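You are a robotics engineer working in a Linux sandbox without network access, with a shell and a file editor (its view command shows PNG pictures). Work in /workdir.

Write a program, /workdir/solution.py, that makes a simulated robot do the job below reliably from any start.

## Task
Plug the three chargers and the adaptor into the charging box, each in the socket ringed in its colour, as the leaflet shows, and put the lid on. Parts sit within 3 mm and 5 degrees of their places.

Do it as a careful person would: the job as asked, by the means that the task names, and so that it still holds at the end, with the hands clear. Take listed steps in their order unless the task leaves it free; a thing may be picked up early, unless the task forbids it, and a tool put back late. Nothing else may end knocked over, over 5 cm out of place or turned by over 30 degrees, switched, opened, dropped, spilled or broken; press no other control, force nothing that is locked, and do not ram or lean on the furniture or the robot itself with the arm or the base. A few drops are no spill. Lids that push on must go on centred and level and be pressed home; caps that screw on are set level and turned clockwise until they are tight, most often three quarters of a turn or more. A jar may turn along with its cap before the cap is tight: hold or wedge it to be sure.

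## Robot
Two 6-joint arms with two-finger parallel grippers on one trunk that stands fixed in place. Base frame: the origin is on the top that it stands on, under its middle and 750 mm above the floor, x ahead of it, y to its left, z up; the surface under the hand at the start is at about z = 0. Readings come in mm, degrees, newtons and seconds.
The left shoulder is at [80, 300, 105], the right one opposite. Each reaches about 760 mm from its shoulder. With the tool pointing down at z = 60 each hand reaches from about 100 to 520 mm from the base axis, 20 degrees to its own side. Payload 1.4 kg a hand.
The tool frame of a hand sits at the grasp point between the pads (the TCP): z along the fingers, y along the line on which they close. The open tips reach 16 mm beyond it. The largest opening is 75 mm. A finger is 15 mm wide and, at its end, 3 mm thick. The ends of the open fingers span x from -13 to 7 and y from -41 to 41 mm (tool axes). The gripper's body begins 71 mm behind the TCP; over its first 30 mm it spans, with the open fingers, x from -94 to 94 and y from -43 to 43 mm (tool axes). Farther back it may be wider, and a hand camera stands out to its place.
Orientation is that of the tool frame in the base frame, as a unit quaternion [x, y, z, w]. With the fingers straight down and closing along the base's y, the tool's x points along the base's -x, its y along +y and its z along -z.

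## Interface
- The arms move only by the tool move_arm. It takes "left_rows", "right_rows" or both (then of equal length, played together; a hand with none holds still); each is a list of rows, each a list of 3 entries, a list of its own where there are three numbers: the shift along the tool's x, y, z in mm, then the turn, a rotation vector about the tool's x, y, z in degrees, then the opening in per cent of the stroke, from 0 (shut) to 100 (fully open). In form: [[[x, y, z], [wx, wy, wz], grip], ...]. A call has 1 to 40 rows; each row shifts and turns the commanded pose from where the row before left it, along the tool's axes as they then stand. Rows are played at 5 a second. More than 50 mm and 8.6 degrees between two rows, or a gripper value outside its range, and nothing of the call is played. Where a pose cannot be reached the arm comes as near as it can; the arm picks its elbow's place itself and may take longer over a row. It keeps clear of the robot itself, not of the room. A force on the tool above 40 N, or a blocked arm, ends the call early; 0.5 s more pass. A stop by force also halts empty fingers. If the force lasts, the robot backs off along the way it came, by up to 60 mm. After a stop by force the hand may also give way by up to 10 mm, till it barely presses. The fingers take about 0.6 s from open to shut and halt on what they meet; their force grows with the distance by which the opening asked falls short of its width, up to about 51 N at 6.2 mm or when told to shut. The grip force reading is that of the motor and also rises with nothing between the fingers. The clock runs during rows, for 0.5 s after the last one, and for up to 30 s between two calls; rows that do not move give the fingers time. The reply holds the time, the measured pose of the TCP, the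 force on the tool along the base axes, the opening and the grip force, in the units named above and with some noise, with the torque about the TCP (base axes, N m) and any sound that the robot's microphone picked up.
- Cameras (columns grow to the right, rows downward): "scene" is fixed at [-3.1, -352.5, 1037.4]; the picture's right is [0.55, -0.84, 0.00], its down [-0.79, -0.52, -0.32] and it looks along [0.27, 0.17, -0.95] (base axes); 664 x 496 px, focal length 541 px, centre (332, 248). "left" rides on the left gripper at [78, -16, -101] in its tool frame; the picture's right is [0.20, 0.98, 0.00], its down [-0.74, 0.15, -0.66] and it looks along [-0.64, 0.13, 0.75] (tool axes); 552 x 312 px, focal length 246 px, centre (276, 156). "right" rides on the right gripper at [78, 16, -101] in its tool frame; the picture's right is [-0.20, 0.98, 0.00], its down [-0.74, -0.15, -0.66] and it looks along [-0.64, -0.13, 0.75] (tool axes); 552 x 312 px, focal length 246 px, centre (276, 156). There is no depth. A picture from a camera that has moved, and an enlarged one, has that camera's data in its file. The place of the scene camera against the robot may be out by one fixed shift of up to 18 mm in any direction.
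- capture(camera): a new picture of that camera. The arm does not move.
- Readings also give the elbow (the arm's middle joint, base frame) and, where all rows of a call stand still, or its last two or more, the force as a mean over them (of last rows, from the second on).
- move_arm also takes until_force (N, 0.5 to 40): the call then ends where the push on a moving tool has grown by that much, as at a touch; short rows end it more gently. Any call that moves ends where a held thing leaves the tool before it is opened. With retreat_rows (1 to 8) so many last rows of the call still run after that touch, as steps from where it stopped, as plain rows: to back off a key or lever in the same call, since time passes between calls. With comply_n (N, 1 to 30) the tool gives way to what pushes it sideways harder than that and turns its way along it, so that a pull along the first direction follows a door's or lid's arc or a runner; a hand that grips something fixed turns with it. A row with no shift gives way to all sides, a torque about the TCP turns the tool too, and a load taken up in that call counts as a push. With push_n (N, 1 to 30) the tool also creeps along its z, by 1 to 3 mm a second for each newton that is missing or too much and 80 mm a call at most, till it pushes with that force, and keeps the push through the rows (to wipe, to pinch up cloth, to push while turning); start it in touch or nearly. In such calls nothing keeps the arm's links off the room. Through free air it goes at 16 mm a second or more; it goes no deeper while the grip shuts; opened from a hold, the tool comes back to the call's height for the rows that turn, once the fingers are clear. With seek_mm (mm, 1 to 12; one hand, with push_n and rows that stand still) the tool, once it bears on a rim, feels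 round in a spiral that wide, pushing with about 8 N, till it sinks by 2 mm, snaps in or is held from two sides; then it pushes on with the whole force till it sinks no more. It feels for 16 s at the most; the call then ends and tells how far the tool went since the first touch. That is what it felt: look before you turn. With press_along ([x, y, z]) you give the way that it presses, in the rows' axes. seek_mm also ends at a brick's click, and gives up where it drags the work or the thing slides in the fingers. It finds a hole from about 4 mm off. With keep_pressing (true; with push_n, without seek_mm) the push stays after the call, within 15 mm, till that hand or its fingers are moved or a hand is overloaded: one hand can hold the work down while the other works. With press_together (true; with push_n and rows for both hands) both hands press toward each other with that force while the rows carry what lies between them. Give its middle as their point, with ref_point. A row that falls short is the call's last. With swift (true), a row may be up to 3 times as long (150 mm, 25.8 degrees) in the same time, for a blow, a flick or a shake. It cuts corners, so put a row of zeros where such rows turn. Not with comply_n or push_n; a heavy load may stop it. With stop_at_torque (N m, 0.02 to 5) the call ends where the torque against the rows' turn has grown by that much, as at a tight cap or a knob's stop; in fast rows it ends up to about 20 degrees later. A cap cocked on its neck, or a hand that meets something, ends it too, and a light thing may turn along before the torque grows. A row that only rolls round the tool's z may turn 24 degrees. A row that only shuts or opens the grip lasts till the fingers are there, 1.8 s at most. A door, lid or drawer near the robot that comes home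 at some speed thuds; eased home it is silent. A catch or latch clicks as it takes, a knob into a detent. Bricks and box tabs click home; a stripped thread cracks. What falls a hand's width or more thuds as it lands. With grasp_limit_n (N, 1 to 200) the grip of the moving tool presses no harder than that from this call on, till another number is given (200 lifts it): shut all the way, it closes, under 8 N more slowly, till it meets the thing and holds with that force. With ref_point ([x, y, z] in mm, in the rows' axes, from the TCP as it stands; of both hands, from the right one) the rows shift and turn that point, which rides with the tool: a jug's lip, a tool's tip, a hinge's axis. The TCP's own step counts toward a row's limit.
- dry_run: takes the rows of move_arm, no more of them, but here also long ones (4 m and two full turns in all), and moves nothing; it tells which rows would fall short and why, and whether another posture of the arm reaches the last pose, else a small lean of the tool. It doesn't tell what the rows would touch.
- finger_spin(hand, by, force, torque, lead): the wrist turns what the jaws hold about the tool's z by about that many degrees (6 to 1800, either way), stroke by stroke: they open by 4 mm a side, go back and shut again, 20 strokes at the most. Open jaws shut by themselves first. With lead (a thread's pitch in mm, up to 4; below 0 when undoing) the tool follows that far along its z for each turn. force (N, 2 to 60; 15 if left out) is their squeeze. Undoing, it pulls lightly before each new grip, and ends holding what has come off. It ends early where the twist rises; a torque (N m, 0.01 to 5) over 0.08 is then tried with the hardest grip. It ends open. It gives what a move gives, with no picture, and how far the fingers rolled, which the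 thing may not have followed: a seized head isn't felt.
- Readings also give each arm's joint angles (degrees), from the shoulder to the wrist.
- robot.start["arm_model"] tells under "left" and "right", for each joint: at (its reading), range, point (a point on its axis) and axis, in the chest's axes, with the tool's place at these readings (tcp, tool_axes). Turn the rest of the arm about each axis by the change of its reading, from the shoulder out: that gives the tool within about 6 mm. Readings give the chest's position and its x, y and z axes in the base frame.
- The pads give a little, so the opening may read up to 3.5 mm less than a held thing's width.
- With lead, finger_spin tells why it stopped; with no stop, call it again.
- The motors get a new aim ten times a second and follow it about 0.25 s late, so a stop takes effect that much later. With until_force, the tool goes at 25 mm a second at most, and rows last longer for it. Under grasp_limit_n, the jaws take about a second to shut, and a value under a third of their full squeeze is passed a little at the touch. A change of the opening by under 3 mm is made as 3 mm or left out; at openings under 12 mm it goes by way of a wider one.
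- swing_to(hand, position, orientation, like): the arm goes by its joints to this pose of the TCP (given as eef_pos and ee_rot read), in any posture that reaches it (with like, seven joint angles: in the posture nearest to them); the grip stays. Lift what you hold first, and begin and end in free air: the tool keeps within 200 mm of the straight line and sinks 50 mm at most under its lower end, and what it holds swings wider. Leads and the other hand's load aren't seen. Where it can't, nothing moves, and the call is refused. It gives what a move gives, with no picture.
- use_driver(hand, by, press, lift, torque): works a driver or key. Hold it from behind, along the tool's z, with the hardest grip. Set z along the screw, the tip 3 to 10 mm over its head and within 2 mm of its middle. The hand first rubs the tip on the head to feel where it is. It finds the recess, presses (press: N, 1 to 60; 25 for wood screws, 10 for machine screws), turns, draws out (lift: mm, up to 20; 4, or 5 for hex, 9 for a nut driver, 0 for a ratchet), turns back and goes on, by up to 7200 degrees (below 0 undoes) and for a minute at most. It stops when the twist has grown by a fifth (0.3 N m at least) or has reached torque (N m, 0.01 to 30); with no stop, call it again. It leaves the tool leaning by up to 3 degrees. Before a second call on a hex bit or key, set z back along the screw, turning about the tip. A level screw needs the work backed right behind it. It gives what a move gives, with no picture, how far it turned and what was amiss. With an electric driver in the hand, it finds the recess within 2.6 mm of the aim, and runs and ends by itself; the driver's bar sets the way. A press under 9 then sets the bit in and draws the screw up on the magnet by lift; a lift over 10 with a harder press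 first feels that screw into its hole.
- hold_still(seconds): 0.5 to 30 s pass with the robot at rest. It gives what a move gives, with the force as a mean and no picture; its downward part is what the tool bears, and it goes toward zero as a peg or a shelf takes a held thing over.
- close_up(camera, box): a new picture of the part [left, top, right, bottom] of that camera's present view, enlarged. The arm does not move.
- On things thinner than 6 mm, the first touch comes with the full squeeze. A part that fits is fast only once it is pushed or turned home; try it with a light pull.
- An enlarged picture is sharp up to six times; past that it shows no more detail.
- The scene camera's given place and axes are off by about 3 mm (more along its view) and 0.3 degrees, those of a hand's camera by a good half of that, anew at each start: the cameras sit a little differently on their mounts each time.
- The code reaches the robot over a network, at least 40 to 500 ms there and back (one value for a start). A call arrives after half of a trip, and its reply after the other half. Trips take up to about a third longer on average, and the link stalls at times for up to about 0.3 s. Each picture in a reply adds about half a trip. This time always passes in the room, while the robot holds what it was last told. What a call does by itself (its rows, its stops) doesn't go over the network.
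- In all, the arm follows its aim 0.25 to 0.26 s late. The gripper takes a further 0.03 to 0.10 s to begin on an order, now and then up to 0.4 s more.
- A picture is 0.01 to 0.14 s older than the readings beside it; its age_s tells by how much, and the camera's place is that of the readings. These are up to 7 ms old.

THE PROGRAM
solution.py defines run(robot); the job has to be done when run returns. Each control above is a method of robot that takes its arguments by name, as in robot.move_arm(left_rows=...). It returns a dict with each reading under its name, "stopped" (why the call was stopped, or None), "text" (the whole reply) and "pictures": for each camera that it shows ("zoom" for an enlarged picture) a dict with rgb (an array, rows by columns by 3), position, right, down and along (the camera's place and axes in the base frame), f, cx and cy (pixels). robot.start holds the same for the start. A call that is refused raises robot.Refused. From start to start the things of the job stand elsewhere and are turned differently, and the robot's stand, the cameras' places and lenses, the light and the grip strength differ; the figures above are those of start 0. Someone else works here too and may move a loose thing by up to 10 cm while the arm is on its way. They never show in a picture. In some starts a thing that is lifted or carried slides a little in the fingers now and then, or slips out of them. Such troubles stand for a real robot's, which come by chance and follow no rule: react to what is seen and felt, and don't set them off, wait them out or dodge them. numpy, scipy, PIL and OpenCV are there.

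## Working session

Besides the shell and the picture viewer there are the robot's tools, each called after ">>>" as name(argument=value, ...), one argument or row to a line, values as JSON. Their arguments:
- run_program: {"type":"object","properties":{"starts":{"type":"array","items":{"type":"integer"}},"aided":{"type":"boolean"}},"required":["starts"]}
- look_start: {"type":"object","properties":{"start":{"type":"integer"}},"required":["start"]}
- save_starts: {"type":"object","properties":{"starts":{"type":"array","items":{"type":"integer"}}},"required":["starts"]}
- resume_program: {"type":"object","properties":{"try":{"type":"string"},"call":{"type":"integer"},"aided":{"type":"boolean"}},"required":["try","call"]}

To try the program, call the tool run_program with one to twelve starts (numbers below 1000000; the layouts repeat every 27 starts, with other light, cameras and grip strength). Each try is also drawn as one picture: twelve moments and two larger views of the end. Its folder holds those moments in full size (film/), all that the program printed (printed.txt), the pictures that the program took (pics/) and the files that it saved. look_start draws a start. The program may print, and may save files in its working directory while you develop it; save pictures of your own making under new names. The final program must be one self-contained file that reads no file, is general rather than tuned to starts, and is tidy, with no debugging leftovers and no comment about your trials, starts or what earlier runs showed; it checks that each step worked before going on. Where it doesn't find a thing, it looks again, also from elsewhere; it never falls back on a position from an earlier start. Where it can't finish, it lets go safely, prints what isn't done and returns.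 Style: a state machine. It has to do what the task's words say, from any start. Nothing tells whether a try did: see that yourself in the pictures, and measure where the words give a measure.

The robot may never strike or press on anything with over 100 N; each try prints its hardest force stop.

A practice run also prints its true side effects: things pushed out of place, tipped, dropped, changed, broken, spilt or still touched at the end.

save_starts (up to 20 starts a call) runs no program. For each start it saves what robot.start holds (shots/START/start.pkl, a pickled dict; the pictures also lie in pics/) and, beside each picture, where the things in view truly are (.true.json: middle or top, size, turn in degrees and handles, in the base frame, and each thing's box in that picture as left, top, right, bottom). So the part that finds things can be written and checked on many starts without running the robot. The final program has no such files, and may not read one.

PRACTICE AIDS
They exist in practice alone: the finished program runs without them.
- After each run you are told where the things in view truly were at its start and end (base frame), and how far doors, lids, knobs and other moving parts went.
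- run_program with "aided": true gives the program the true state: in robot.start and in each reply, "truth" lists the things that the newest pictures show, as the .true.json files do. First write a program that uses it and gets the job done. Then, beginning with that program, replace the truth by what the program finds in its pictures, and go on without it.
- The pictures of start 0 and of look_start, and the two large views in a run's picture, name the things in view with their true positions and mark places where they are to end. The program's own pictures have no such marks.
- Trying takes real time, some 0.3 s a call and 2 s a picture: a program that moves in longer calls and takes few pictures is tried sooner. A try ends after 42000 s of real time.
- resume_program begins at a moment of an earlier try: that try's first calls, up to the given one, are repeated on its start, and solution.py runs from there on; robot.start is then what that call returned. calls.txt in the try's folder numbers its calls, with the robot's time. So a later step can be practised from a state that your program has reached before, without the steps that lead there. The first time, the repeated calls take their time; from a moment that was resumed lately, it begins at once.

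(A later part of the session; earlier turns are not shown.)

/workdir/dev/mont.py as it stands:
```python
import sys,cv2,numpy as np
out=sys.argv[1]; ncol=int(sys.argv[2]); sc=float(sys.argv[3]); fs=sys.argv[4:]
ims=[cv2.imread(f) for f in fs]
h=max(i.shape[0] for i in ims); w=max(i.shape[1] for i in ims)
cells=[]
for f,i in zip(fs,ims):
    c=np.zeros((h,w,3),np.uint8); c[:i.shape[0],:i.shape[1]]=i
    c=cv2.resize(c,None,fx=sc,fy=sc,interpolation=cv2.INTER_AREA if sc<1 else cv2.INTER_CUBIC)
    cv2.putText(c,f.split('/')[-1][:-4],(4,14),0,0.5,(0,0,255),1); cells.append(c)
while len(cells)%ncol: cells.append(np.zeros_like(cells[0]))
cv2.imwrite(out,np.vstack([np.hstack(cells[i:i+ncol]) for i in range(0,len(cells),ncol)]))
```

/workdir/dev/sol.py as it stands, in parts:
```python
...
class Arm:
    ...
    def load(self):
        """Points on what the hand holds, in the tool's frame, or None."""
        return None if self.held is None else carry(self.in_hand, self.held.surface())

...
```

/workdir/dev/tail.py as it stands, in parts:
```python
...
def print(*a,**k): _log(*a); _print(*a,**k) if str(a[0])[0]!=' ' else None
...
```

```bash
cd /workdir; wc -l src/*.py
```

```text
   174 src/10_geometry.py
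   121 src/30_kinematics.py
   103 src/35_things.py
   208 src/40_arm.py
   315 src/50_vision.py
   337 src/55_eyes.py
   400 src/60_planning.py
   703 src/70_job.py
  2361 total
```

```bash
cd /workdir; ls runs/081_start457/pics | grep png | head -70 | tr '\n' ' '; ls runs/081_start457/film; cat src/70_job.py
```

```text
000_left.png 000_right.png 000_scene.png 001_scene.png 002_scene.png 003_zoom.png 004_zoom.png 005_zoom.png 006_zoom.png 007_zoom.png 008_zoom.png 010_zoom.png 011_zoom.png 012_zoom.png 016_scene.png 019_left.png 022_left.png 025_left.png 029_left.png 031_left.png 034_left.png 038_zoom.png 039_zoom.png 043_right.png 046_right.png 050_right.png 052_right.png 055_right.png 057_right.png 062_zoom.png 063_zoom.png 068_zoom.png 072_zoom.png 076_zoom.png 084_zoom.png 091_zoom.png 095_zoom.png 104_zoom.png 108_zoom.png 118_zoom.png 119_zoom.png 123_zoom.png 126_zoom.png 137_zoom.png 138_zoom.png 142_zoom.png 145_zoom.png 155_zoom.png 156_zoom.png 161_zoom.png 166_zoom.png 171_zoom.png 181_right.png 182_zoom.png 186_zoom.png 189_zoom.png 195_zoom.png 198_zoom.png 207_zoom.png 208_zoom.png 212_zoom.png 216_zoom.png 224_zoom.png 236_zoom.png 237_zoom.png 241_zoom.png 244_zoom.png 248_zoom.png 251_zoom.png 256_zoom.png 00_0s.png
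01_23s.png
02_67s.png
03_125s.png
04_179s.png
05_249s.png
06_307s.png
07_420s.png
08_585s.png
09_737s.png
10_863s.png
11_982s.png
# ---------------------------------------------------------------- the job

class Job:
    """The state machine: each state is a method that returns the next state."""

    PATIENCE = 20  # setbacks with one part before the job is given up
    HOLD_PATIENCE = 4  # setbacks with one hold before the part is put back and taken anew
    ASIDE = ((50, -20), (-25, 40), (90, 85))  # yaws of the arms: what one pair hides of the scene, another shows

    def __init__(self, robot):
        self.link = Link(robot)
        self.arms = {side: Arm(self.link, side) for side in BASES}
        self.world = World(self.arms)
        self.eyes = Eyes(self.link, self.world)
        self.waiting = self.world.plugs + [self.world.lid]
        self.arm = self.grasp = self.station = self.seat = self.plan = self.inspected_by = None
        self.unseen = self.lost_at = self.attempt = None
        self.setbacks = self.setbacks_before_hold = self.inspections = 0
        self.box_sighted = False
        self.open_box = None  # the box's pose in the scene camera before the lid hid it
        self.sight_errors = {side: np.zeros(2) for side in BASES}  # of the box's place as sighted for the lid
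        self.last_resorts = [self.put_back, self.lay_down, self.report]

    @property
    def part(self):
        return self.waiting[0]

    # ------------------------------------------------------------ moves

    def move(self, arm, q):
        if joint_margin(q) < 0:
            raise Setback(f"the {arm.side} arm cannot reach its aim")
        arm.go(route(self.world, arm, q))

    def park(self, arm):
        if np.abs(arm.joints() - arm.home).max() > 0.1:
            self.move(arm, arm.home)

    def stand_aside(self, yaws):
        for arm, yaw in zip(self.arms.values(), yaws):
            self.move(arm, arm.upright(yaw))

    def travel(self, arm, q):
        """Move an arm through free air, with the other one out of its way."""
        for other in self.arms.values():
            if other is not arm:
                self.park(other)
        self.move(arm, q)

    def look_at(self, arm, targets, distances, near=None, clutter=CLUTTER, anew=False):
        """Bring the hand's camera over some points, anew from elsewhere; returns whether there was room for it."""
        q, costs = viewpoints(self.world, arm, targets, distances, clutter)
        if not len(q):
            return False
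        costs += 0.5 * np.linalg.norm(q - (arm.joints() if near is None else near), axis=1)
        costs += self.world.chance.normal(0, 0.08 * self.setbacks, len(q))  # another try gets another view
        eyes = (arm.tool(q) @ arm.mount() - arm.tool() @ arm.mount())[:, :3, 3]
        self.travel(arm, q[np.argmin(costs + 5 * anew * (np.linalg.norm(eyes, axis=1) < 90))])
        if self.world.table.ends_unseen(targets):
            self.world.table.note(self.eyes.view(arm.side), self.eyes.others(None))
        return True

    def lift(self, arm, height):
        """Raise the tool straight up."""
        arm.go(in_rows(raised(self.world, arm, arm.joints(), arm.tool()[2, 3] + height)))

    def hand_for(self, where, above=0.0):
        """The tool's pose that puts what it holds some height above a pose."""
        return shift(z=above) @ where @ inverse(self.arm.in_hand)

    def hover(self, tool, height, least=30):
        """Bring the tool over a pose, as high as asked if its joints allow; returns how high."""
        height = self.arm.headroom(tool, height, least)
        self.travel(self.arm, self.arm.solve(shift(z=height) @ tool))
        return height

    def commit(self, tool):
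        """Settle on the next pose of the tool, unless the robot would not go there."""
        if self.arm.allows([self.arm.solve(tool)]).all():
            self.attempt = tool
            return True
        self.world.shunned.append((self.arm, tool, np.inf))
        return False

    def let_go(self, spare, height):
        arm = self.arm
        arm.relax()
        arm.held.pose = arm.tool() @ arm.in_hand
        arm.set_opening(self.grasp.opening(spare))
        arm.held = self.attempt = None
        self.lift(arm, height)

    # ------------------------------------------------------------ looking round

    def missing(self):
        world = self.world
        needed = [world.box, world.lid] + [world.holder] * bool(world.plugs) + world.plugs[::-1]
        return [thing for thing in needed if thing.pose is None][:1 if world.box.pose is None else None]

    def lose(self, thing, what):
        self.lost_at, self.box_sighted = thing.centre(), False
        thing.last_pose = thing.pose if thing.merit > Eyes.SURE else thing.last_pose
        thing.pose, thing.hunches, thing.merit = None, [], 0.0
        raise Setback(f"the {thing.name} part {what}")

    def found(self, thing, fit, where):
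        """Take over a thing's new pose, unless another plug fits better there; returns whether it was taken."""
        rivals = [other for other in self.world.things([thing]) if isinstance(other, Plug) and isinstance(thing, Plug)
                  and np.linalg.norm(other.centre() - carry(where, thing.middle)) < 26]
        if any(other.merit > fit.merit for other in rivals):
            return False
        for other in rivals:
            other.pose, other.merit = None, 0.0
        before = thing.last_pose if thing.pose is None else thing.pose
        if isinstance(thing, Plug) and not thing.symmetric:
            if fit.pins()[0] > 20:
                thing.trust = 0.6
            elif before is not None:  # with its pins hidden, it stays the way round that it was
                where = min((where, where @ thing.end_for_end), key=lambda option: gap(option, before)[1])
        thing.pose, thing.merit = where, max(thing.merit, fit.merit)
        if thing.first_pose is None:
            thing.first_pose = where
        return True

    def look_round(self, camera):
        """Search one view for all that is missing; returns the view and the cells that it shows bare."""
        world, view = self.world, self.eyes.view(camera)

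        def find(things):
            for thing in things:
                if thing in self.missing() and (fit := self.eyes.search(camera, view, thing, self.lost_at is not None)):
                    self.found(thing, fit, self.eyes.grounded(fit))

        find([world.box, world.lid, world.holder])
        bare = world.table.note(view, self.eyes.others(None))
        find(world.plugs[::-1])
        return view, bare

    def begin(self):
        self.eyes.register()
        self.look_round("scene")
        return self.survey

    def survey(self):
        """Look for what is missing with the scene camera, past the arms in several places."""
        self.unseen = np.ones(GRID.shape[:2], bool)
        for yaws in self.ASIDE:
            self.stand_aside(yaws)
            self.unseen &= ~self.look_round("scene")[1]
            if not self.missing():
                return self.choose
        return self.sweep if self.world.box.pose is None else self.scout

    def sweep(self):
        """Look for the box with the hands' cameras, from high over the table."""
        box = self.world.box
        for y in range(-450, 451, 150):
            arm = self.arms["left" if y >= 0 else "right"]
            if self.look_at(arm, np.array([(260, y, STRIP_TOP)]), (270, 320, 370), clutter=BOX_HEIGHT):
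                if fit := self.eyes.search(arm.side, self.eyes.view(arm.side), box):
                    self.found(box, fit, self.eyes.grounded(fit))
                    return self.survey
        raise Setback("the box is not to be seen")

    def scout(self):
        """Look with the hands' cameras where something was glimpsed, or no view has shown bare wood."""
        world = self.world
        near = world.box.centre() if self.lost_at is None else self.lost_at
        reach = np.min([np.linalg.norm(GRID - base, axis=-1) for base in BASES.values()], 0)
        worth = (reach < 640) * (GRID[..., 0] > 0) * np.exp(-(np.linalg.norm(GRID - near, axis=-1) / 320) ** 2)
        for block in world.solids():
            worth[block.distance(GRID + (0, 0, 8)) < 22] *= 0.0 if self.lost_at is None else 0.5
        visited = np.zeros(worth.shape, bool)
        for round_ in range(16):
            if not self.missing():
                return self.choose
            wanted = ndimage.binary_opening(self.unseen & world.table.within, iterations=2)
            promise = ndimage.gaussian_filter(wanted * worth, 40 / CELL)
            for merit, *place in [hunch for thing in self.missing() for hunch in thing.hunches] * (round_ % 3 < 2):
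                promise[np.linalg.norm(GRID[..., :2] - place, axis=-1) < CELL] = 1 + merit
            spot = GRID.reshape(-1, 3)[np.where(visited, 0, promise).argmax()]
            around = np.linalg.norm(GRID - spot, axis=-1)
            visited |= around < 50
            self.unseen &= around > 35
            self.scout_at(GRID[(around < 35) | ((around < 70) & wanted)][::23] + (0, 0, 38))
        if self.missing():
            for thing in self.missing():
                thing.not_at, thing.hunches = [], []
            raise Setback("not found: " + ", ".join(thing.name for thing in self.missing()))
        return self.choose

    def scout_at(self, targets):
        """Search one view of some points, with the nearer arm that can look there."""
        for arm in sorted(self.arms.values(), key=lambda arm: np.linalg.norm(targets.mean(0) - BASES[arm.side])):
            if len(viewpoints(self.world, arm, targets, (240, 300), 60)[0]):
                self.calibrate(arm)
                self.look_at(arm, targets, (240, 300), clutter=60)
                view, bare = self.look_round(arm.side)
                seen = in_sight(view, 20) & (np.linalg.norm(GRID - view.eye, axis=-1) < 380)
                for wall in self.world.box.solids()[:4]:
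                    seen[seen] &= ~wall.hides(view.eye, GRID[seen] + (0, 0, 20), 0.0)
                self.unseen &= ~bare & ~ndimage.binary_erosion(seen, iterations=5)
                return

    def calibrate(self, arm):
        """Learn the arm's errors from views in very different postures: of the box, or of the lid that hides it."""
        mark, height = (self.world.lid, BOX_HEIGHT) if self.world.covered() else (self.world.box, STRIP_TOP)
        targets = carry(self.world.box.pose, [(0, y, height) for y in SOCKETS.values()])
        tried = []
        while len(arm.sightings) < 6:
            q, costs = viewpoints(self.world, arm, targets, (190, 230, 280, 340))
            if len(tried) - len(arm.sightings) == 4 or not len(q):
                arm.forget()
                self.lose(mark, f"is not made out by the {arm.side} hand's camera")
            apart = [np.linalg.norm((q - seen) * (1.5, 1.5, 1.5, 1, 1.5, 0.6), axis=1) for seen in tried]
            novelty = np.min(apart, 0) if tried else 0
            tried.append(q[np.argmin(0.5 * costs - novelty + 0.1 * np.linalg.norm(q - arm.joints(), axis=1))])
            self.travel(arm, tried[-1])
            fit = self.eyes.fit(arm.side, self.eyes.view(arm.side), mark, mark.pose, 0.1, 0.1).scatter(4000).polish()
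            if fit.merit > Eyes.PLAUSIBLE:
                arm.calibrate(mark.pose @ inverse(fit.pose) @ fit.view.pose)

    def refine(self, thing, shifts, turns, near=None):
        """Bring a thing's pose up to date in the hand's camera, if it is made out; returns the fit."""
        fit = self.eyes.track(self.arm.side, thing, (shifts, shifts, 0.3), (0.3, 0.3, turns), near)
        if fit.made_out():
            thing.pose = fit.pose
        return fit

    def measure_box(self, view):
        """Bring the box's pose up to date from a hand camera's view, which may show only a part of it."""
        box = self.world.box
        for shifts, turns, needed in ((1.5, 0.4, 0.5), (8, 2, 0.6)):
            fit = self.eyes.fit(self.arm.side, view, box, box.pose, (shifts, shifts, 0.1), (0.1, 0.1, turns))
            weight, strength = fit.scatter(int(600 * shifts)).polish().edges()
            if strength > needed or (weight < 15 and shifts < 2):
                box.pose = fit.pose
                return
        self.lose(box, "is not where it was")

    def overlook(self, thing, where, shifts, turns):
        """The pose of the box or the lid in the scene camera, or None if it shows badly wherever the arms stand."""
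        fits, corners = [], thing.corners(where)
        for yaws in self.ASIDE:
            self.stand_aside(yaws)
            view = self.eyes.view("scene", np.vstack([corners + 15, corners - 15]))
            fits.append(Fit(view, thing, where, Doubt(where, shifts, turns)).scatter(3000).polish())
            if fits[-1].merit > Eyes.SURE + 0.1:
                break
        best = max(fits, key=lambda fit: fit.merit)
        return best.pose if best.merit > Eyes.PLAUSIBLE else None

    def follow(self, thing, shifts, turns, near=None):
        """Refine a thing's pose or give it up for lost; a plug that other things hide keeps its pose."""
        fit = self.refine(thing, shifts, turns, near)
        if not fit.made_out() and not (isinstance(thing, Plug) and fit.share() < 0.4):
            self.lose(thing, "is not where it was")

    # ------------------------------------------------------------ taking a part

    def cheapest(self, choice, holding=False):
        """The cheapest choice among plans for the part, made with no more effort and daring than it takes."""
        best = (np.inf,)
        for with_table, leeway, askew, called_for in Regrasps.EFFORTS:
            if best[0] + 1.5 * holding >= called_for and not (holding and askew):
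                plan = Regrasps(self.world, self.part, with_table, leeway, askew)
                if (option := choice(plan))[0] <= best[0]:
                    best, self.plan = option, plan
        return best

    def choose(self):
        """Plan the way of the next part, and pick the arm that takes it."""
< truncated lines 285-395 >
...lf.lose(part, "has slipped out")
        if self.grasp.slack:
            return False
        if view is None:
            corners = part.corners(arm.tool() @ before)
            view = self.eyes.view(arm.side, np.vstack([corners + 10, corners - 10]))
        fit = self.eyes.held(arm, view, 1.0, 0.6)
        for shifts, turns, good_enough in ((5, 8, Eyes.SURE), (13, 12, Eyes.PLAUSIBLE)):
            if fit.merit < good_enough or np.abs(fit.scores).max() > 2.5:
                wider = self.eyes.held(arm, view, shifts, turns)
                if wider.merit > fit.merit + 0.06 and wider.made_out() and arm.may_have_slid(wider.pose):
                    fit, arm.gripped = wider, inverse(arm.tool()) @ wider.pose
        if fit.made_out():
            arm.in_hand = inverse(arm.tool()) @ fit.pose
            if isinstance(part, Plug) and not part.symmetric:
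                self.weigh_ends(self.eyes.sign_of_pins(fit))
        distance, angle = gap(before, arm.in_hand)
        return distance > 4 or angle > 5

    def weigh_ends(self, sign):
        """Add to or take from the trust in which way round the held plug is."""
        arm, plug = self.arm, self.arm.held
        plug.trust = min(plug.trust + sign, 0.8)
        if plug.trust < -0.1:
            plug.trust = -plug.trust
            plug.pose, arm.as_taken, arm.gripped, arm.in_hand = (
                where @ plug.end_for_end for where in (plug.pose, arm.as_taken, arm.gripped, arm.in_hand))

    # ------------------------------------------------------------ putting it down

    def bring(self):
        """Choose where the held part goes next."""
        grasp = Grasp(inverse(self.arm.in_hand), self.grasp.width, slack=self.grasp.slack)
        may_end = self.part is not self.world.lid or self.box_sighted
        cost, self.station = self.cheapest(lambda plan: plan.next_station(self.arm, grasp, may_end), holding=True)
        if not np.isfinite(cost):
            self.count_setback(f"there is no place to take the {self.part.name} part to")
            self.station = Station("holder" if self.world.in_holder(self.part) else "table", self.part.pose)
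        if not self.commit(self.hand_for(self.station.pose)):
            return self.bring
        self.seat = inverse(self.world.box.pose) @ self.station.pose
        return {"socket": self.insert, "rim": self.cover}.get(self.station.kind, self.set_down)

    def set_down(self):
        """Stand the held plug in the holder's slot, or lay the held part on the table."""
        arm, part, holder, where = self.arm, self.part, self.world.holder, self.station.pose
        in_holder = self.station.kind == "holder"
        if in_holder:
            place = inverse(holder.pose) @ where
            spot = carry(where, list(itertools.product((-25, 25), (-12, 12), (1,))))
            if not self.look_at(arm, spot, (180, 210, 250), arm.solve(self.hand_for(where))):
                raise Setback(f"the {arm.side} arm finds no place to see the holder from")
            self.follow(holder, 6, 1.5)
            where = holder.pose @ place
        self.hover(self.hand_for(where), PIN_LENGTH + 14)
        if self.check_hold():
            return self.bring
        if in_holder:
            self.refine(holder, 1, 0.3, where[:3, 3])
            where = self.feel_for_slot(holder.pose @ place)
        else:
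            arm.settle(self.hand_for(where, 20 + self.grasp.slack), 1.5, 2)
        arm.line(self.hand_for(where, -5), 2.5, until_force=8)
        if self.height_over(where) > (9 if in_holder else 13 + self.grasp.slack):
            raise Setback(f"the {part.name} part met something on its way down")
        self.let_go(4.5, 45)
        part.pose = where
        self.count_setback(f"the {part.name} part gets no nearer to its place", 0.5)
        return self.choose

    def height_over(self, where):
        return (self.arm.tool() @ self.arm.in_hand - where)[2, 3]

    def feel_for_slot(self, where):
        """Dip the pins lightly, a little to either side if they meet a rail; returns the pose that they enter."""
        for aside in (0, 3.5, -3.5, 7, -7):
            tried = where @ shift(y=aside)
            self.arm.settle(self.hand_for(tried, PIN_LENGTH + 5), 0.8)
            for height in (PIN_LENGTH - 4, 7):  # the first step takes up the joints' friction
                if self.arm.line(self.hand_for(tried, height), 2.5, until_force=6):
                    break
            if self.height_over(tried) < PIN_LENGTH - 6:
                return tried
            self.arm.relax()
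            self.lift(self.arm, 12)
            if self.check_hold():
                break
        raise Setback(f"the {self.part.name} plug does not find the holder's slot")

    def aim(self, seat):
        """Measure the held plug and the box in one picture; returns the plug's height over its seat."""
        arm, box = self.arm, self.world.box
        body = arm.held.solids(arm.tool() @ arm.in_hand)[0]
        around = np.vstack([body.corners(), carry(box.pose @ seat, Block((-75, -35, 0), (75, 35, 0)).corners())])
        view = self.eyes.view(arm.side, around)
        self.check_hold(view)
        self.measure_box(view)
        return (inverse(box.pose @ seat) @ arm.tool() @ arm.in_hand)[2, 3]

    def insert(self):
        """Bring the pins into their holes by sight."""
        arm, box = self.arm, self.world.box
        seat, before = self.seat, arm.in_hand
        top = self.hover(self.hand_for(box.pose @ seat), PIN_LENGTH + 55)
        self.aim(seat)
        if gap(before, arm.in_hand)[1] > 5:
            return self.bring
        arm.settle(self.hand_for(box.pose @ seat, top - 3), 1.5, 2)
        arm.settle(self.hand_for(box.pose @ seat, min(top - 3, PIN_LENGTH + 22)), 1.0, 2, 8)
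        heights = (12, 6, 2)
        for aside in ((0, 0), (0, 0), (0, 1.5), (0, -1.5), (1.5, 0), (-1.5, 0)):
            for height in heights:
                self.aim(seat)
                arm.settle(self.hand_for(box.pose @ seat @ shift(*aside), PIN_LENGTH + height), 0.8, 3, 5)
            self.link.sounds = ""
            arm.line(self.hand_for(box.pose @ seat @ shift(*aside)), 3, until_force=10)
            if self.aim(seat) < PIN_LENGTH - 3:
                return self.push_home
            self.lift(arm, 18)
            heights = (6, 2)
        if not self.part.symmetric:
            self.weigh_ends(-0.5)
        raise Setback(f"the {self.part.name} plug does not find its holes")

    def bear_down(self, point, hardest):
        """Push straight down with a point of the tool, ever harder or till something snaps in; then ease off."""
        arm = self.arm
        rest, lead, force = arm.aimed, push_lead(arm.joints(), point), 0.0
        forces = np.linspace(0, 1.7 * hardest, 24)
        most = forces[np.cumprod(arm.allows(rest + forces[1:, None] * lead)).sum()]
        while "snap" not in self.link.sounds and arm.push() < hardest - 2 and force < most:
            force = min(force + min(8, 1.2 * (hardest - arm.push())), most)
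            if arm.steer(rest + force * lead, 4):
                return
        arm.steer(rest, 6)

    def push_home(self):
        """Push the plug till it snaps in; one that wedges in the grip is left to be pressed from above."""
        try:
            self.bear_down(self.arm.in_hand[:3, 3], 32)
        finally:
            self.let_go(2.5, 45)
        return self.check_plug

    def check_plug(self):
        """See that the plug stands in its socket, all the way down."""
        plug, box = self.part, self.world.box
        plug.pose = box.pose @ self.seat
        snapped = "snap" in self.link.sounds
        fit = self.eyes.track(self.arm.side, plug, (0.5, 0.5, 4 if snapped else 8), 1.0)
        proud = (fit.pose - plug.pose)[2, 3]
        if fit.edges()[1] < 0.5:
            self.lose(plug, "is not in its socket")
        if proud > (4.0 if snapped else 1.5):
            plug.pose = shift(z=proud) @ plug.pose
            return self.press_top
        self.world.plugged_in(plug, self.seat)
        return self.next_part

    def press_top(self):
        """Press a plug that stands proud of its socket home with the shut fingers."""
        plug, seat = self.part, self.world.box.pose @ self.seat
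        self.count_setback(f"the {plug.name} plug does not go home")
        presses = top_presses(plug)
        costs = {arm: grasp_costs(self.world, arm, plug, [Station("top", seat)], presses)[0] + 3 * (arm is not self.arm)
                 for arm in self.arms.values()}
        arm = self.arm = min(costs, key=lambda arm: costs[arm].min())
        if not np.isfinite(costs[arm].min()):
            raise Setback(f"the top of the {plug.name} plug is out of reach")
        frame = presses[costs[arm].argmin()].frame
        self.calibrate(arm)
        self.hover(plug.pose @ frame, 40)
        self.attempt = seat @ frame
        self.follow(plug, 2, 1)
        arm.set_opening(0)
        arm.settle(shift(z=10) @ plug.pose @ frame, 1.0, 3, 8)
        self.link.sounds = ""
        arm.line(shift(z=-8) @ plug.pose @ frame, 3, until_force=8)
        self.bear_down((0, 0, FINGER_TIP), 36)
        arm.relax()
        self.lift(arm, 45)
        arm.set_opening(STROKE)
        self.refine(self.world.box, 1.5, 0.4)
        return self.check_plug

    def rock(self, reach):
        """Slide the lid to and fro over the rim under a light push, so that its lip can drop in."""
        arm = self.arm
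        lead = 8 * push_lead(arm.joints(), arm.in_hand[:3, 3])
        ways = [(0, 0), (0, 1), (0, -1), (0, 0), (1, 0), (-1, 0), (0, 0)]
        shifts = np.array([pose(None, self.station.pose[:3, :2] @ way * reach) for way in ways])
        corners = arm.solve(shifts @ arm.tool(arm.aimed)) + lead
        corners = [arm.aimed, *corners[arm.allows(corners)], arm.aimed]
        arm.play(np.vstack([np.linspace(a, b, 6)[1:] for a, b in zip(corners[:-1], corners[1:])]))

    def lid_miss(self, where):
        """How a pose of the lid lies beside its seat, and how high its middle and its highest corner are over it."""
        plate = self.world.lid.blocks[0].corners()
        misses = carry(where, plate) - carry(self.station.pose, plate)
        return misses.mean(0)[:2], misses[:, 2].mean(), misses[:, 2].max()

    def cover(self):
        """Lower the lid onto the box, work its lip inside the rim and press it home."""
        arm, where = self.arm, self.station.pose
        self.link.sounds = ""
        top = self.hover(self.hand_for(where), 45, 18)
        if self.check_hold():
            return self.bring
        for reach in (5, 7, 9):
            arm.settle(self.hand_for(where, min(top, 25)), 1.5, 2, 8)
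            self.check_hold()
            arm.settle(self.hand_for(where, LID_LIP + 5), 0.6, 4, 5)
            arm.line(self.hand_for(where, 2), 3, until_force=10)
            arm.line(self.hand_for(where, 0), 3, until_force=10)
            self.rock(reach)
            aside, height, _ = self.lid_miss(arm.tool() @ arm.in_hand)
            if np.linalg.norm(aside) < 4 and height < 1.5:
                break
            if reach < 9:
                self.lift(arm, 20)
        self.bear_down(arm.in_hand[:3, 3], 20)
        self.let_go(8, 30)
        return self.check_lid

    def check_lid(self):
        """See that the lid lies level, and that the scene camera has it centred on where it had the open box."""
        lid = self.part
        fit = self.eyes.track(self.arm.side, lid, (2, 2, 2.5), (1.5, 0.8, 0.8))
        self.box_sighted = False
        if not fit.made_out():
            self.lose(lid, "is not on the box")
        lid.pose = fit.pose
        aside, height, highest = self.lid_miss(lid.pose)
        if self.open_box is not None:
            seat = shift(z=height) @ self.open_box @ self.seat
            if (seen := self.overlook(lid, seat, (6, 6, 0.5), 0.6)) is not None:
                self.sight_errors[self.arm.side] += (seen - seat)[:2, 3] - aside
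                aside = (seen - seat)[:2, 3]
        if np.linalg.norm(aside) > 3.5 or height > 1.3 or highest > 4.5:
            raise Setback("the lid does not lie centred and flat on the box")
        return self.next_part

    def next_part(self):
        self.waiting.pop(0)
        self.world.shunned, self.setbacks = [], 0
        return self.choose

    # ------------------------------------------------------------ setbacks and the end

    def count_setback(self, what, weight=1.0):
        """Count a try that is made again without a new beginning."""
        self.setbacks += weight
        if self.setbacks >= self.PATIENCE:
            raise Setback(what)

    def recover(self, setback):
        """The state that follows a setback."""
        self.inspected_by = None
        if isinstance(setback, Blocked):
            self.world.table.keep_off = min(self.world.table.keep_off + 15, 60)
        if self.setbacks < self.PATIENCE:
            self.setbacks += 1
            return self.withdraw
        print(f"Giving up: {setback}.")
        return self.last_resorts.pop(0)

    def withdraw(self):
        """Get the hands clear of whatever they were at."""
        for arm in self.arms.values():
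            arm.relax()
            if arm.held is None and arm.opening == 0:
                arm.set_opening(arm.width() + 9)
            self.lift(arm, max(0, 130 - arm.tool()[2, 3]))
            if arm.held is not None:
                self.check_hold()
        if self.attempt is not None:
            self.world.shunned.append((self.arm, self.attempt, 1.5))
        self.attempt = None
        return self.choose

    def put_back(self):
        """Return what is in the hand to where it was taken."""
        arm = self.arm
        self.withdraw()
        if arm and arm.held:
            self.setbacks_before_hold = self.setbacks
            arm.gripped = arm.in_hand = arm.as_taken
            self.hover(self.hand_for(arm.held.pose), 50)
            arm.settle(self.hand_for(arm.held.pose, 32), 1.5, 2)
        return self.lay_down

    def lay_down(self):
        """Lower what is in the hand onto whatever lies under it, and let go."""
        arm = self.arm
        if arm and arm.held:
            lowest = arm.held.corners(arm.tool() @ arm.in_hand)[:, 2].min()
            goal = shift(z=-lowest - 5) @ arm.tool()
            for force in (6, 4):  # the first stop may be due to the joints' friction
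                arm.line(goal, 4, until_force=force)
            self.let_go(4.5, 60)
        return self.choose if self.setbacks < self.PATIENCE else self.finish

    def finish(self):
        for arm in self.arms.values():
            self.park(arm)
        return self.report

    def report(self):
        if self.waiting:
            print("Not done: " + ", ".join(f"the {part.name} part" for part in self.waiting) + ".")
        return None


def run(robot):
    job = Job(robot)
    state = job.begin
    while state:
        try:
            state = state()
        except Setback as setback:
            state = job.recover(setback)
```

```bash
cd /workdir; sed -n 283,400p src/70_job.py
```

```text
        cost, self.arm, self.grasp = self.cheapest(lambda plan: plan.first_grasp(self.inspected_by, bias))
        if not np.isfinite(cost) and self.inspected_by:
            self.part.not_at += [self.part.centre()] * bool(self.part.merit < Eyes.SURE)
            self.lose(self.part, "cannot be taken where it lies")
        if not np.isfinite(cost):
            self.arm = min(self.arms.values(), key=lambda arm: np.linalg.norm(self.part.centre() - BASES[arm.side]))
            self.grasp = None
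        if self.inspected_by is not self.arm:
            return self.inspect
        if not self.commit(self.part.pose @ self.grasp.frame):
            return self.choose
        return self.sight_box if self.part is self.world.lid else self.take

    def inspect(self):
        """Look at the part from close by, from a second place if the first tells too little."""
        arm, part = self.arm, self.part
        self.calibrate(arm)
        arm.set_opening(STROKE)
        near = self.grasp and arm.solve(part.pose @ self.grasp.frame)
        for anew in (False, True):
            if (self.inspect_lid if part is self.world.lid else self.inspect_plug)(near, anew):
                self.inspections = self.inspections + 1 if self.inspected_by else 1
                self.inspected_by = arm
                self.count_setback(f"neither arm can take the {part.name} part", self.inspections > 2)
                return self.choose
        part.not_at.append(part.centre())
        self.lose(part, "is not where it was")

    def inspect_lid(self, near, anew):
        lid = self.part
        handle = lid.solids()[1].corners()[1::2]
        if not any(self.look_at(self.arm, handle, far, near, anew=anew) for far in ((240, 290), (170, 200))):
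            return False
        if self.world.covered():
            lid.pose = self.eyes.track(self.arm.side, lid, 6, 3).pose
        return self.refine(lid, 6, 2).made_out()

    def inspect_plug(self, near, anew):
        arm, plug, holder = self.arm, self.part, self.world.holder
        corners = plug.solids()[0].corners()
        tips = carry(plug.pose, [(s * PIN_SPACING / 2, 0, 3 - PIN_LENGTH) for s in (-1, 1)])
        targets = np.vstack([corners[np.argsort(corners[:, 2])[4:]], tips])
        if not self.look_at(arm, targets, (160, 190, 230), near, 10, anew):
            return False
        if min(block.distance(plug.centre()) for block in holder.solids()) < 70:
            self.refine(holder, 5, 1.5, plug.centre())
        needed = Eyes.LIKELY if plug.merit > Eyes.SURE else max(Eyes.LIKELY, Eyes.SURE - 0.02 - 0.01 * self.setbacks)
        fit = self.eyes.identify(arm.side, plug, plug.centre(), odd_poses=True)
        if fit.merit < needed:
            fit = self.eyes.search(arm.side, self.eyes.view(arm.side), plug, odd_poses=True)
        return fit is not None and fit.merit >= needed and self.found(plug, fit, fit.pose)

    def sight_box(self):
        """The lid will hide the box: measure it beforehand, from above and from the posture that puts the lid on."""
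        _, station = self.plan.next_station(self.arm, self.grasp)
        box = self.world.box
        if station.final and not self.world.covered():
            self.open_box = self.overlook(box, box.pose, (5, 5, 7), 0.6)
            tool = station.pose @ self.grasp.frame
            tool = shift(z=self.arm.headroom(tool, 25, 15)) @ tool
            self.travel(self.arm, raised(self.world, self.arm, self.arm.solve(tool), tool[2, 3] + 20)[-1])
            self.arm.settle(tool, 1.5, 2, 8)
            self.measure_box(self.eyes.view(self.arm.side, box.corners()))
            box.pose, self.box_sighted = shift(*-self.sight_errors[self.arm.side]) @ box.pose, True
        return self.take

    def take(self):
        arm, part, grasp = self.arm, self.part, self.grasp
        self.inspected_by = None
        tool = part.pose @ grasp.frame
        room = self.world.room(arm, arm.solve(tool), grasp.opening(4.5), [part])[0][0]
        arm.set_opening(grasp.opening(np.clip(2 + room / 2, 3.5, 10)))
        clear = part.corners()[:, 2].max() - carry(tool, (0, 0, FINGER_TIP))[2]
        height = self.hover(tool, max(25, clear + 14))
        for _ in range(3):
            self.follow(part, 2, 2)
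            arm.settle(shift(z=min(height, clear + 7)) @ part.pose @ grasp.frame, 1.0, 4, 6)
            goal = shift(z=1.5) @ part.pose @ grasp.frame
            if arm.sink(goal):
                break
            arm.line(shift(z=height) @ goal, 8)
        else:
            raise Setback(f"the fingers met something at the {part.name} part")
        self.refine(part, 1, 1)
        arm.settle(part.pose @ grasp.frame, 1.2, 2)
        arm.as_taken = arm.gripped = arm.in_hand = inverse(grasp.squared(inverse(part.pose) @ arm.tool()))
        arm.set_opening(0)
        if not -5 < arm.width() - grasp.width < 2.5 + grasp.slack:
            raise Setback(f"the fingers did not close on the {part.name} part")
        arm.held, part.merit, self.setbacks_before_hold = part, 1.0, self.setbacks
        self.lift(arm, 35)
        self.check_hold()
        return self.bring

    def check_hold(self, view=None):
        """Make sure that the arm still holds its part, and measure how; returns whether it has slid."""
        arm = self.arm
        part, before = arm.held, arm.in_hand
        if arm.width() < self.grasp.width - 7:
            arm.held, self.attempt, part.pose = None, None, arm.tool() @ before
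            self.lose(part, "has slipped out")
        if self.grasp.slack:
            return False
        if view is None:
            corners = part.corners(arm.tool() @ before)
            view = self.eyes.view(arm.side, np.vstack([corners + 10, corners - 10]))
        fit = self.eyes.held(arm, view, 1.0, 0.6)
        for shifts, turns, good_enough in ((5, 8, Eyes.SURE), (13, 12, Eyes.PLAUSIBLE)):
            if fit.merit < good_enough or np.abs(fit.scores).max() > 2.5:
                wider = self.eyes.held(arm, view, shifts, turns)
                if wider.merit > fit.merit + 0.06 and wider.made_out() and arm.may_have_slid(wider.pose):
                    fit, arm.gripped = wider, inverse(arm.tool()) @ wider.pose
        if fit.made_out():
            arm.in_hand = inverse(arm.tool()) @ fit.pose
            if isinstance(part, Plug) and not part.symmetric:
                self.weigh_ends(self.eyes.sign_of_pins(fit))
        distance, angle = gap(before, arm.in_hand)
        return distance > 4 or angle > 5
```

```bash
cd /workdir; P=runs/081_start457/pics; python3 dev/mont.py view/h457.png 4 0.6 $P/062_zoom.png $P/063_zoom.png $P/068_zoom.png $P/072_zoom.png $P/076_zoom.png $P/084_zoom.png $P/091_zoom.png $P/095_zoom.png $P/104_zoom.png $P/108_zoom.png $P/118_zoom.png $P/119_zoom.png; python3 -c "
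from PIL import Image; print(Image.open('view/h457.png').size)"
```

```text
(1324, 561)
```

View /workdir/view/h457.png

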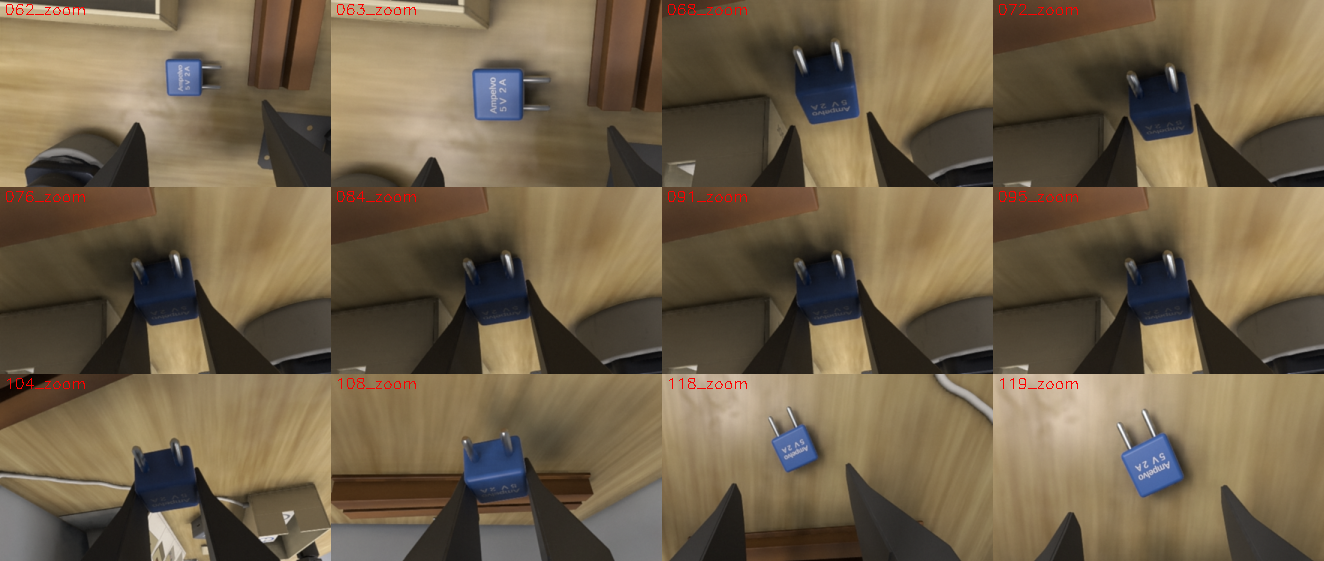

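```bash
cd /workdir; R=runs/081_start457; python3 dev/mont.py view/h457b.png 2 1.0 $R/film/03_125s.png $R/film/04_179s.png; python3 dev/mont.py view/h457c.png 2 1.2 $R/pics/095_zoom.png $R/pics/104_zoom.png; for n in 068 072 076 084 091 095 104 108; do python3 -c "
import json;d=json.load(open('$R/pics/${n}_zoom.json'));print('$n',{k:([round(x,2) for x in v] if isinstance(v,list) else v) for k,v in d.items() if k in ('position','along','f','age_s')})"; done
```

```text
068 {'position': [116.0, -225.8, 112.6], 'along': [0.07, 0.91, -0.4], 'f': 406.7, 'age_s': 0.106}
072 {'position': [116.6, -223.1, 91.0], 'along': [0.06, 0.91, -0.4], 'f': 377.7, 'age_s': 0.108}
076 {'position': [115.5, -225.4, 87.4], 'along': [0.06, 0.91, -0.42], 'f': 376.8, 'age_s': 0.118}
084 {'position': [115.8, -224.9, 88.1], 'along': [0.06, 0.91, -0.41], 'f': 376.7, 'age_s': 0.097}
091 {'position': [115.5, -225.0, 89.5], 'along': [0.06, 0.91, -0.42], 'f': 376.7, 'age_s': 0.126}
095 {'position': [115.3, -225.5, 90.7], 'along': [0.06, 0.91, -0.42], 'f': 376.7, 'age_s': 0.104}
104 {'position': [364.9, -475.6, 181.4], 'along': [0.14, 0.89, -0.44], 'f': 374.9, 'age_s': 0.13}
108 {'position': [339.1, -166.3, 128.8], 'along': [0.33, -0.85, -0.42], 'f': 375.6, 'age_s': 0.101}
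```

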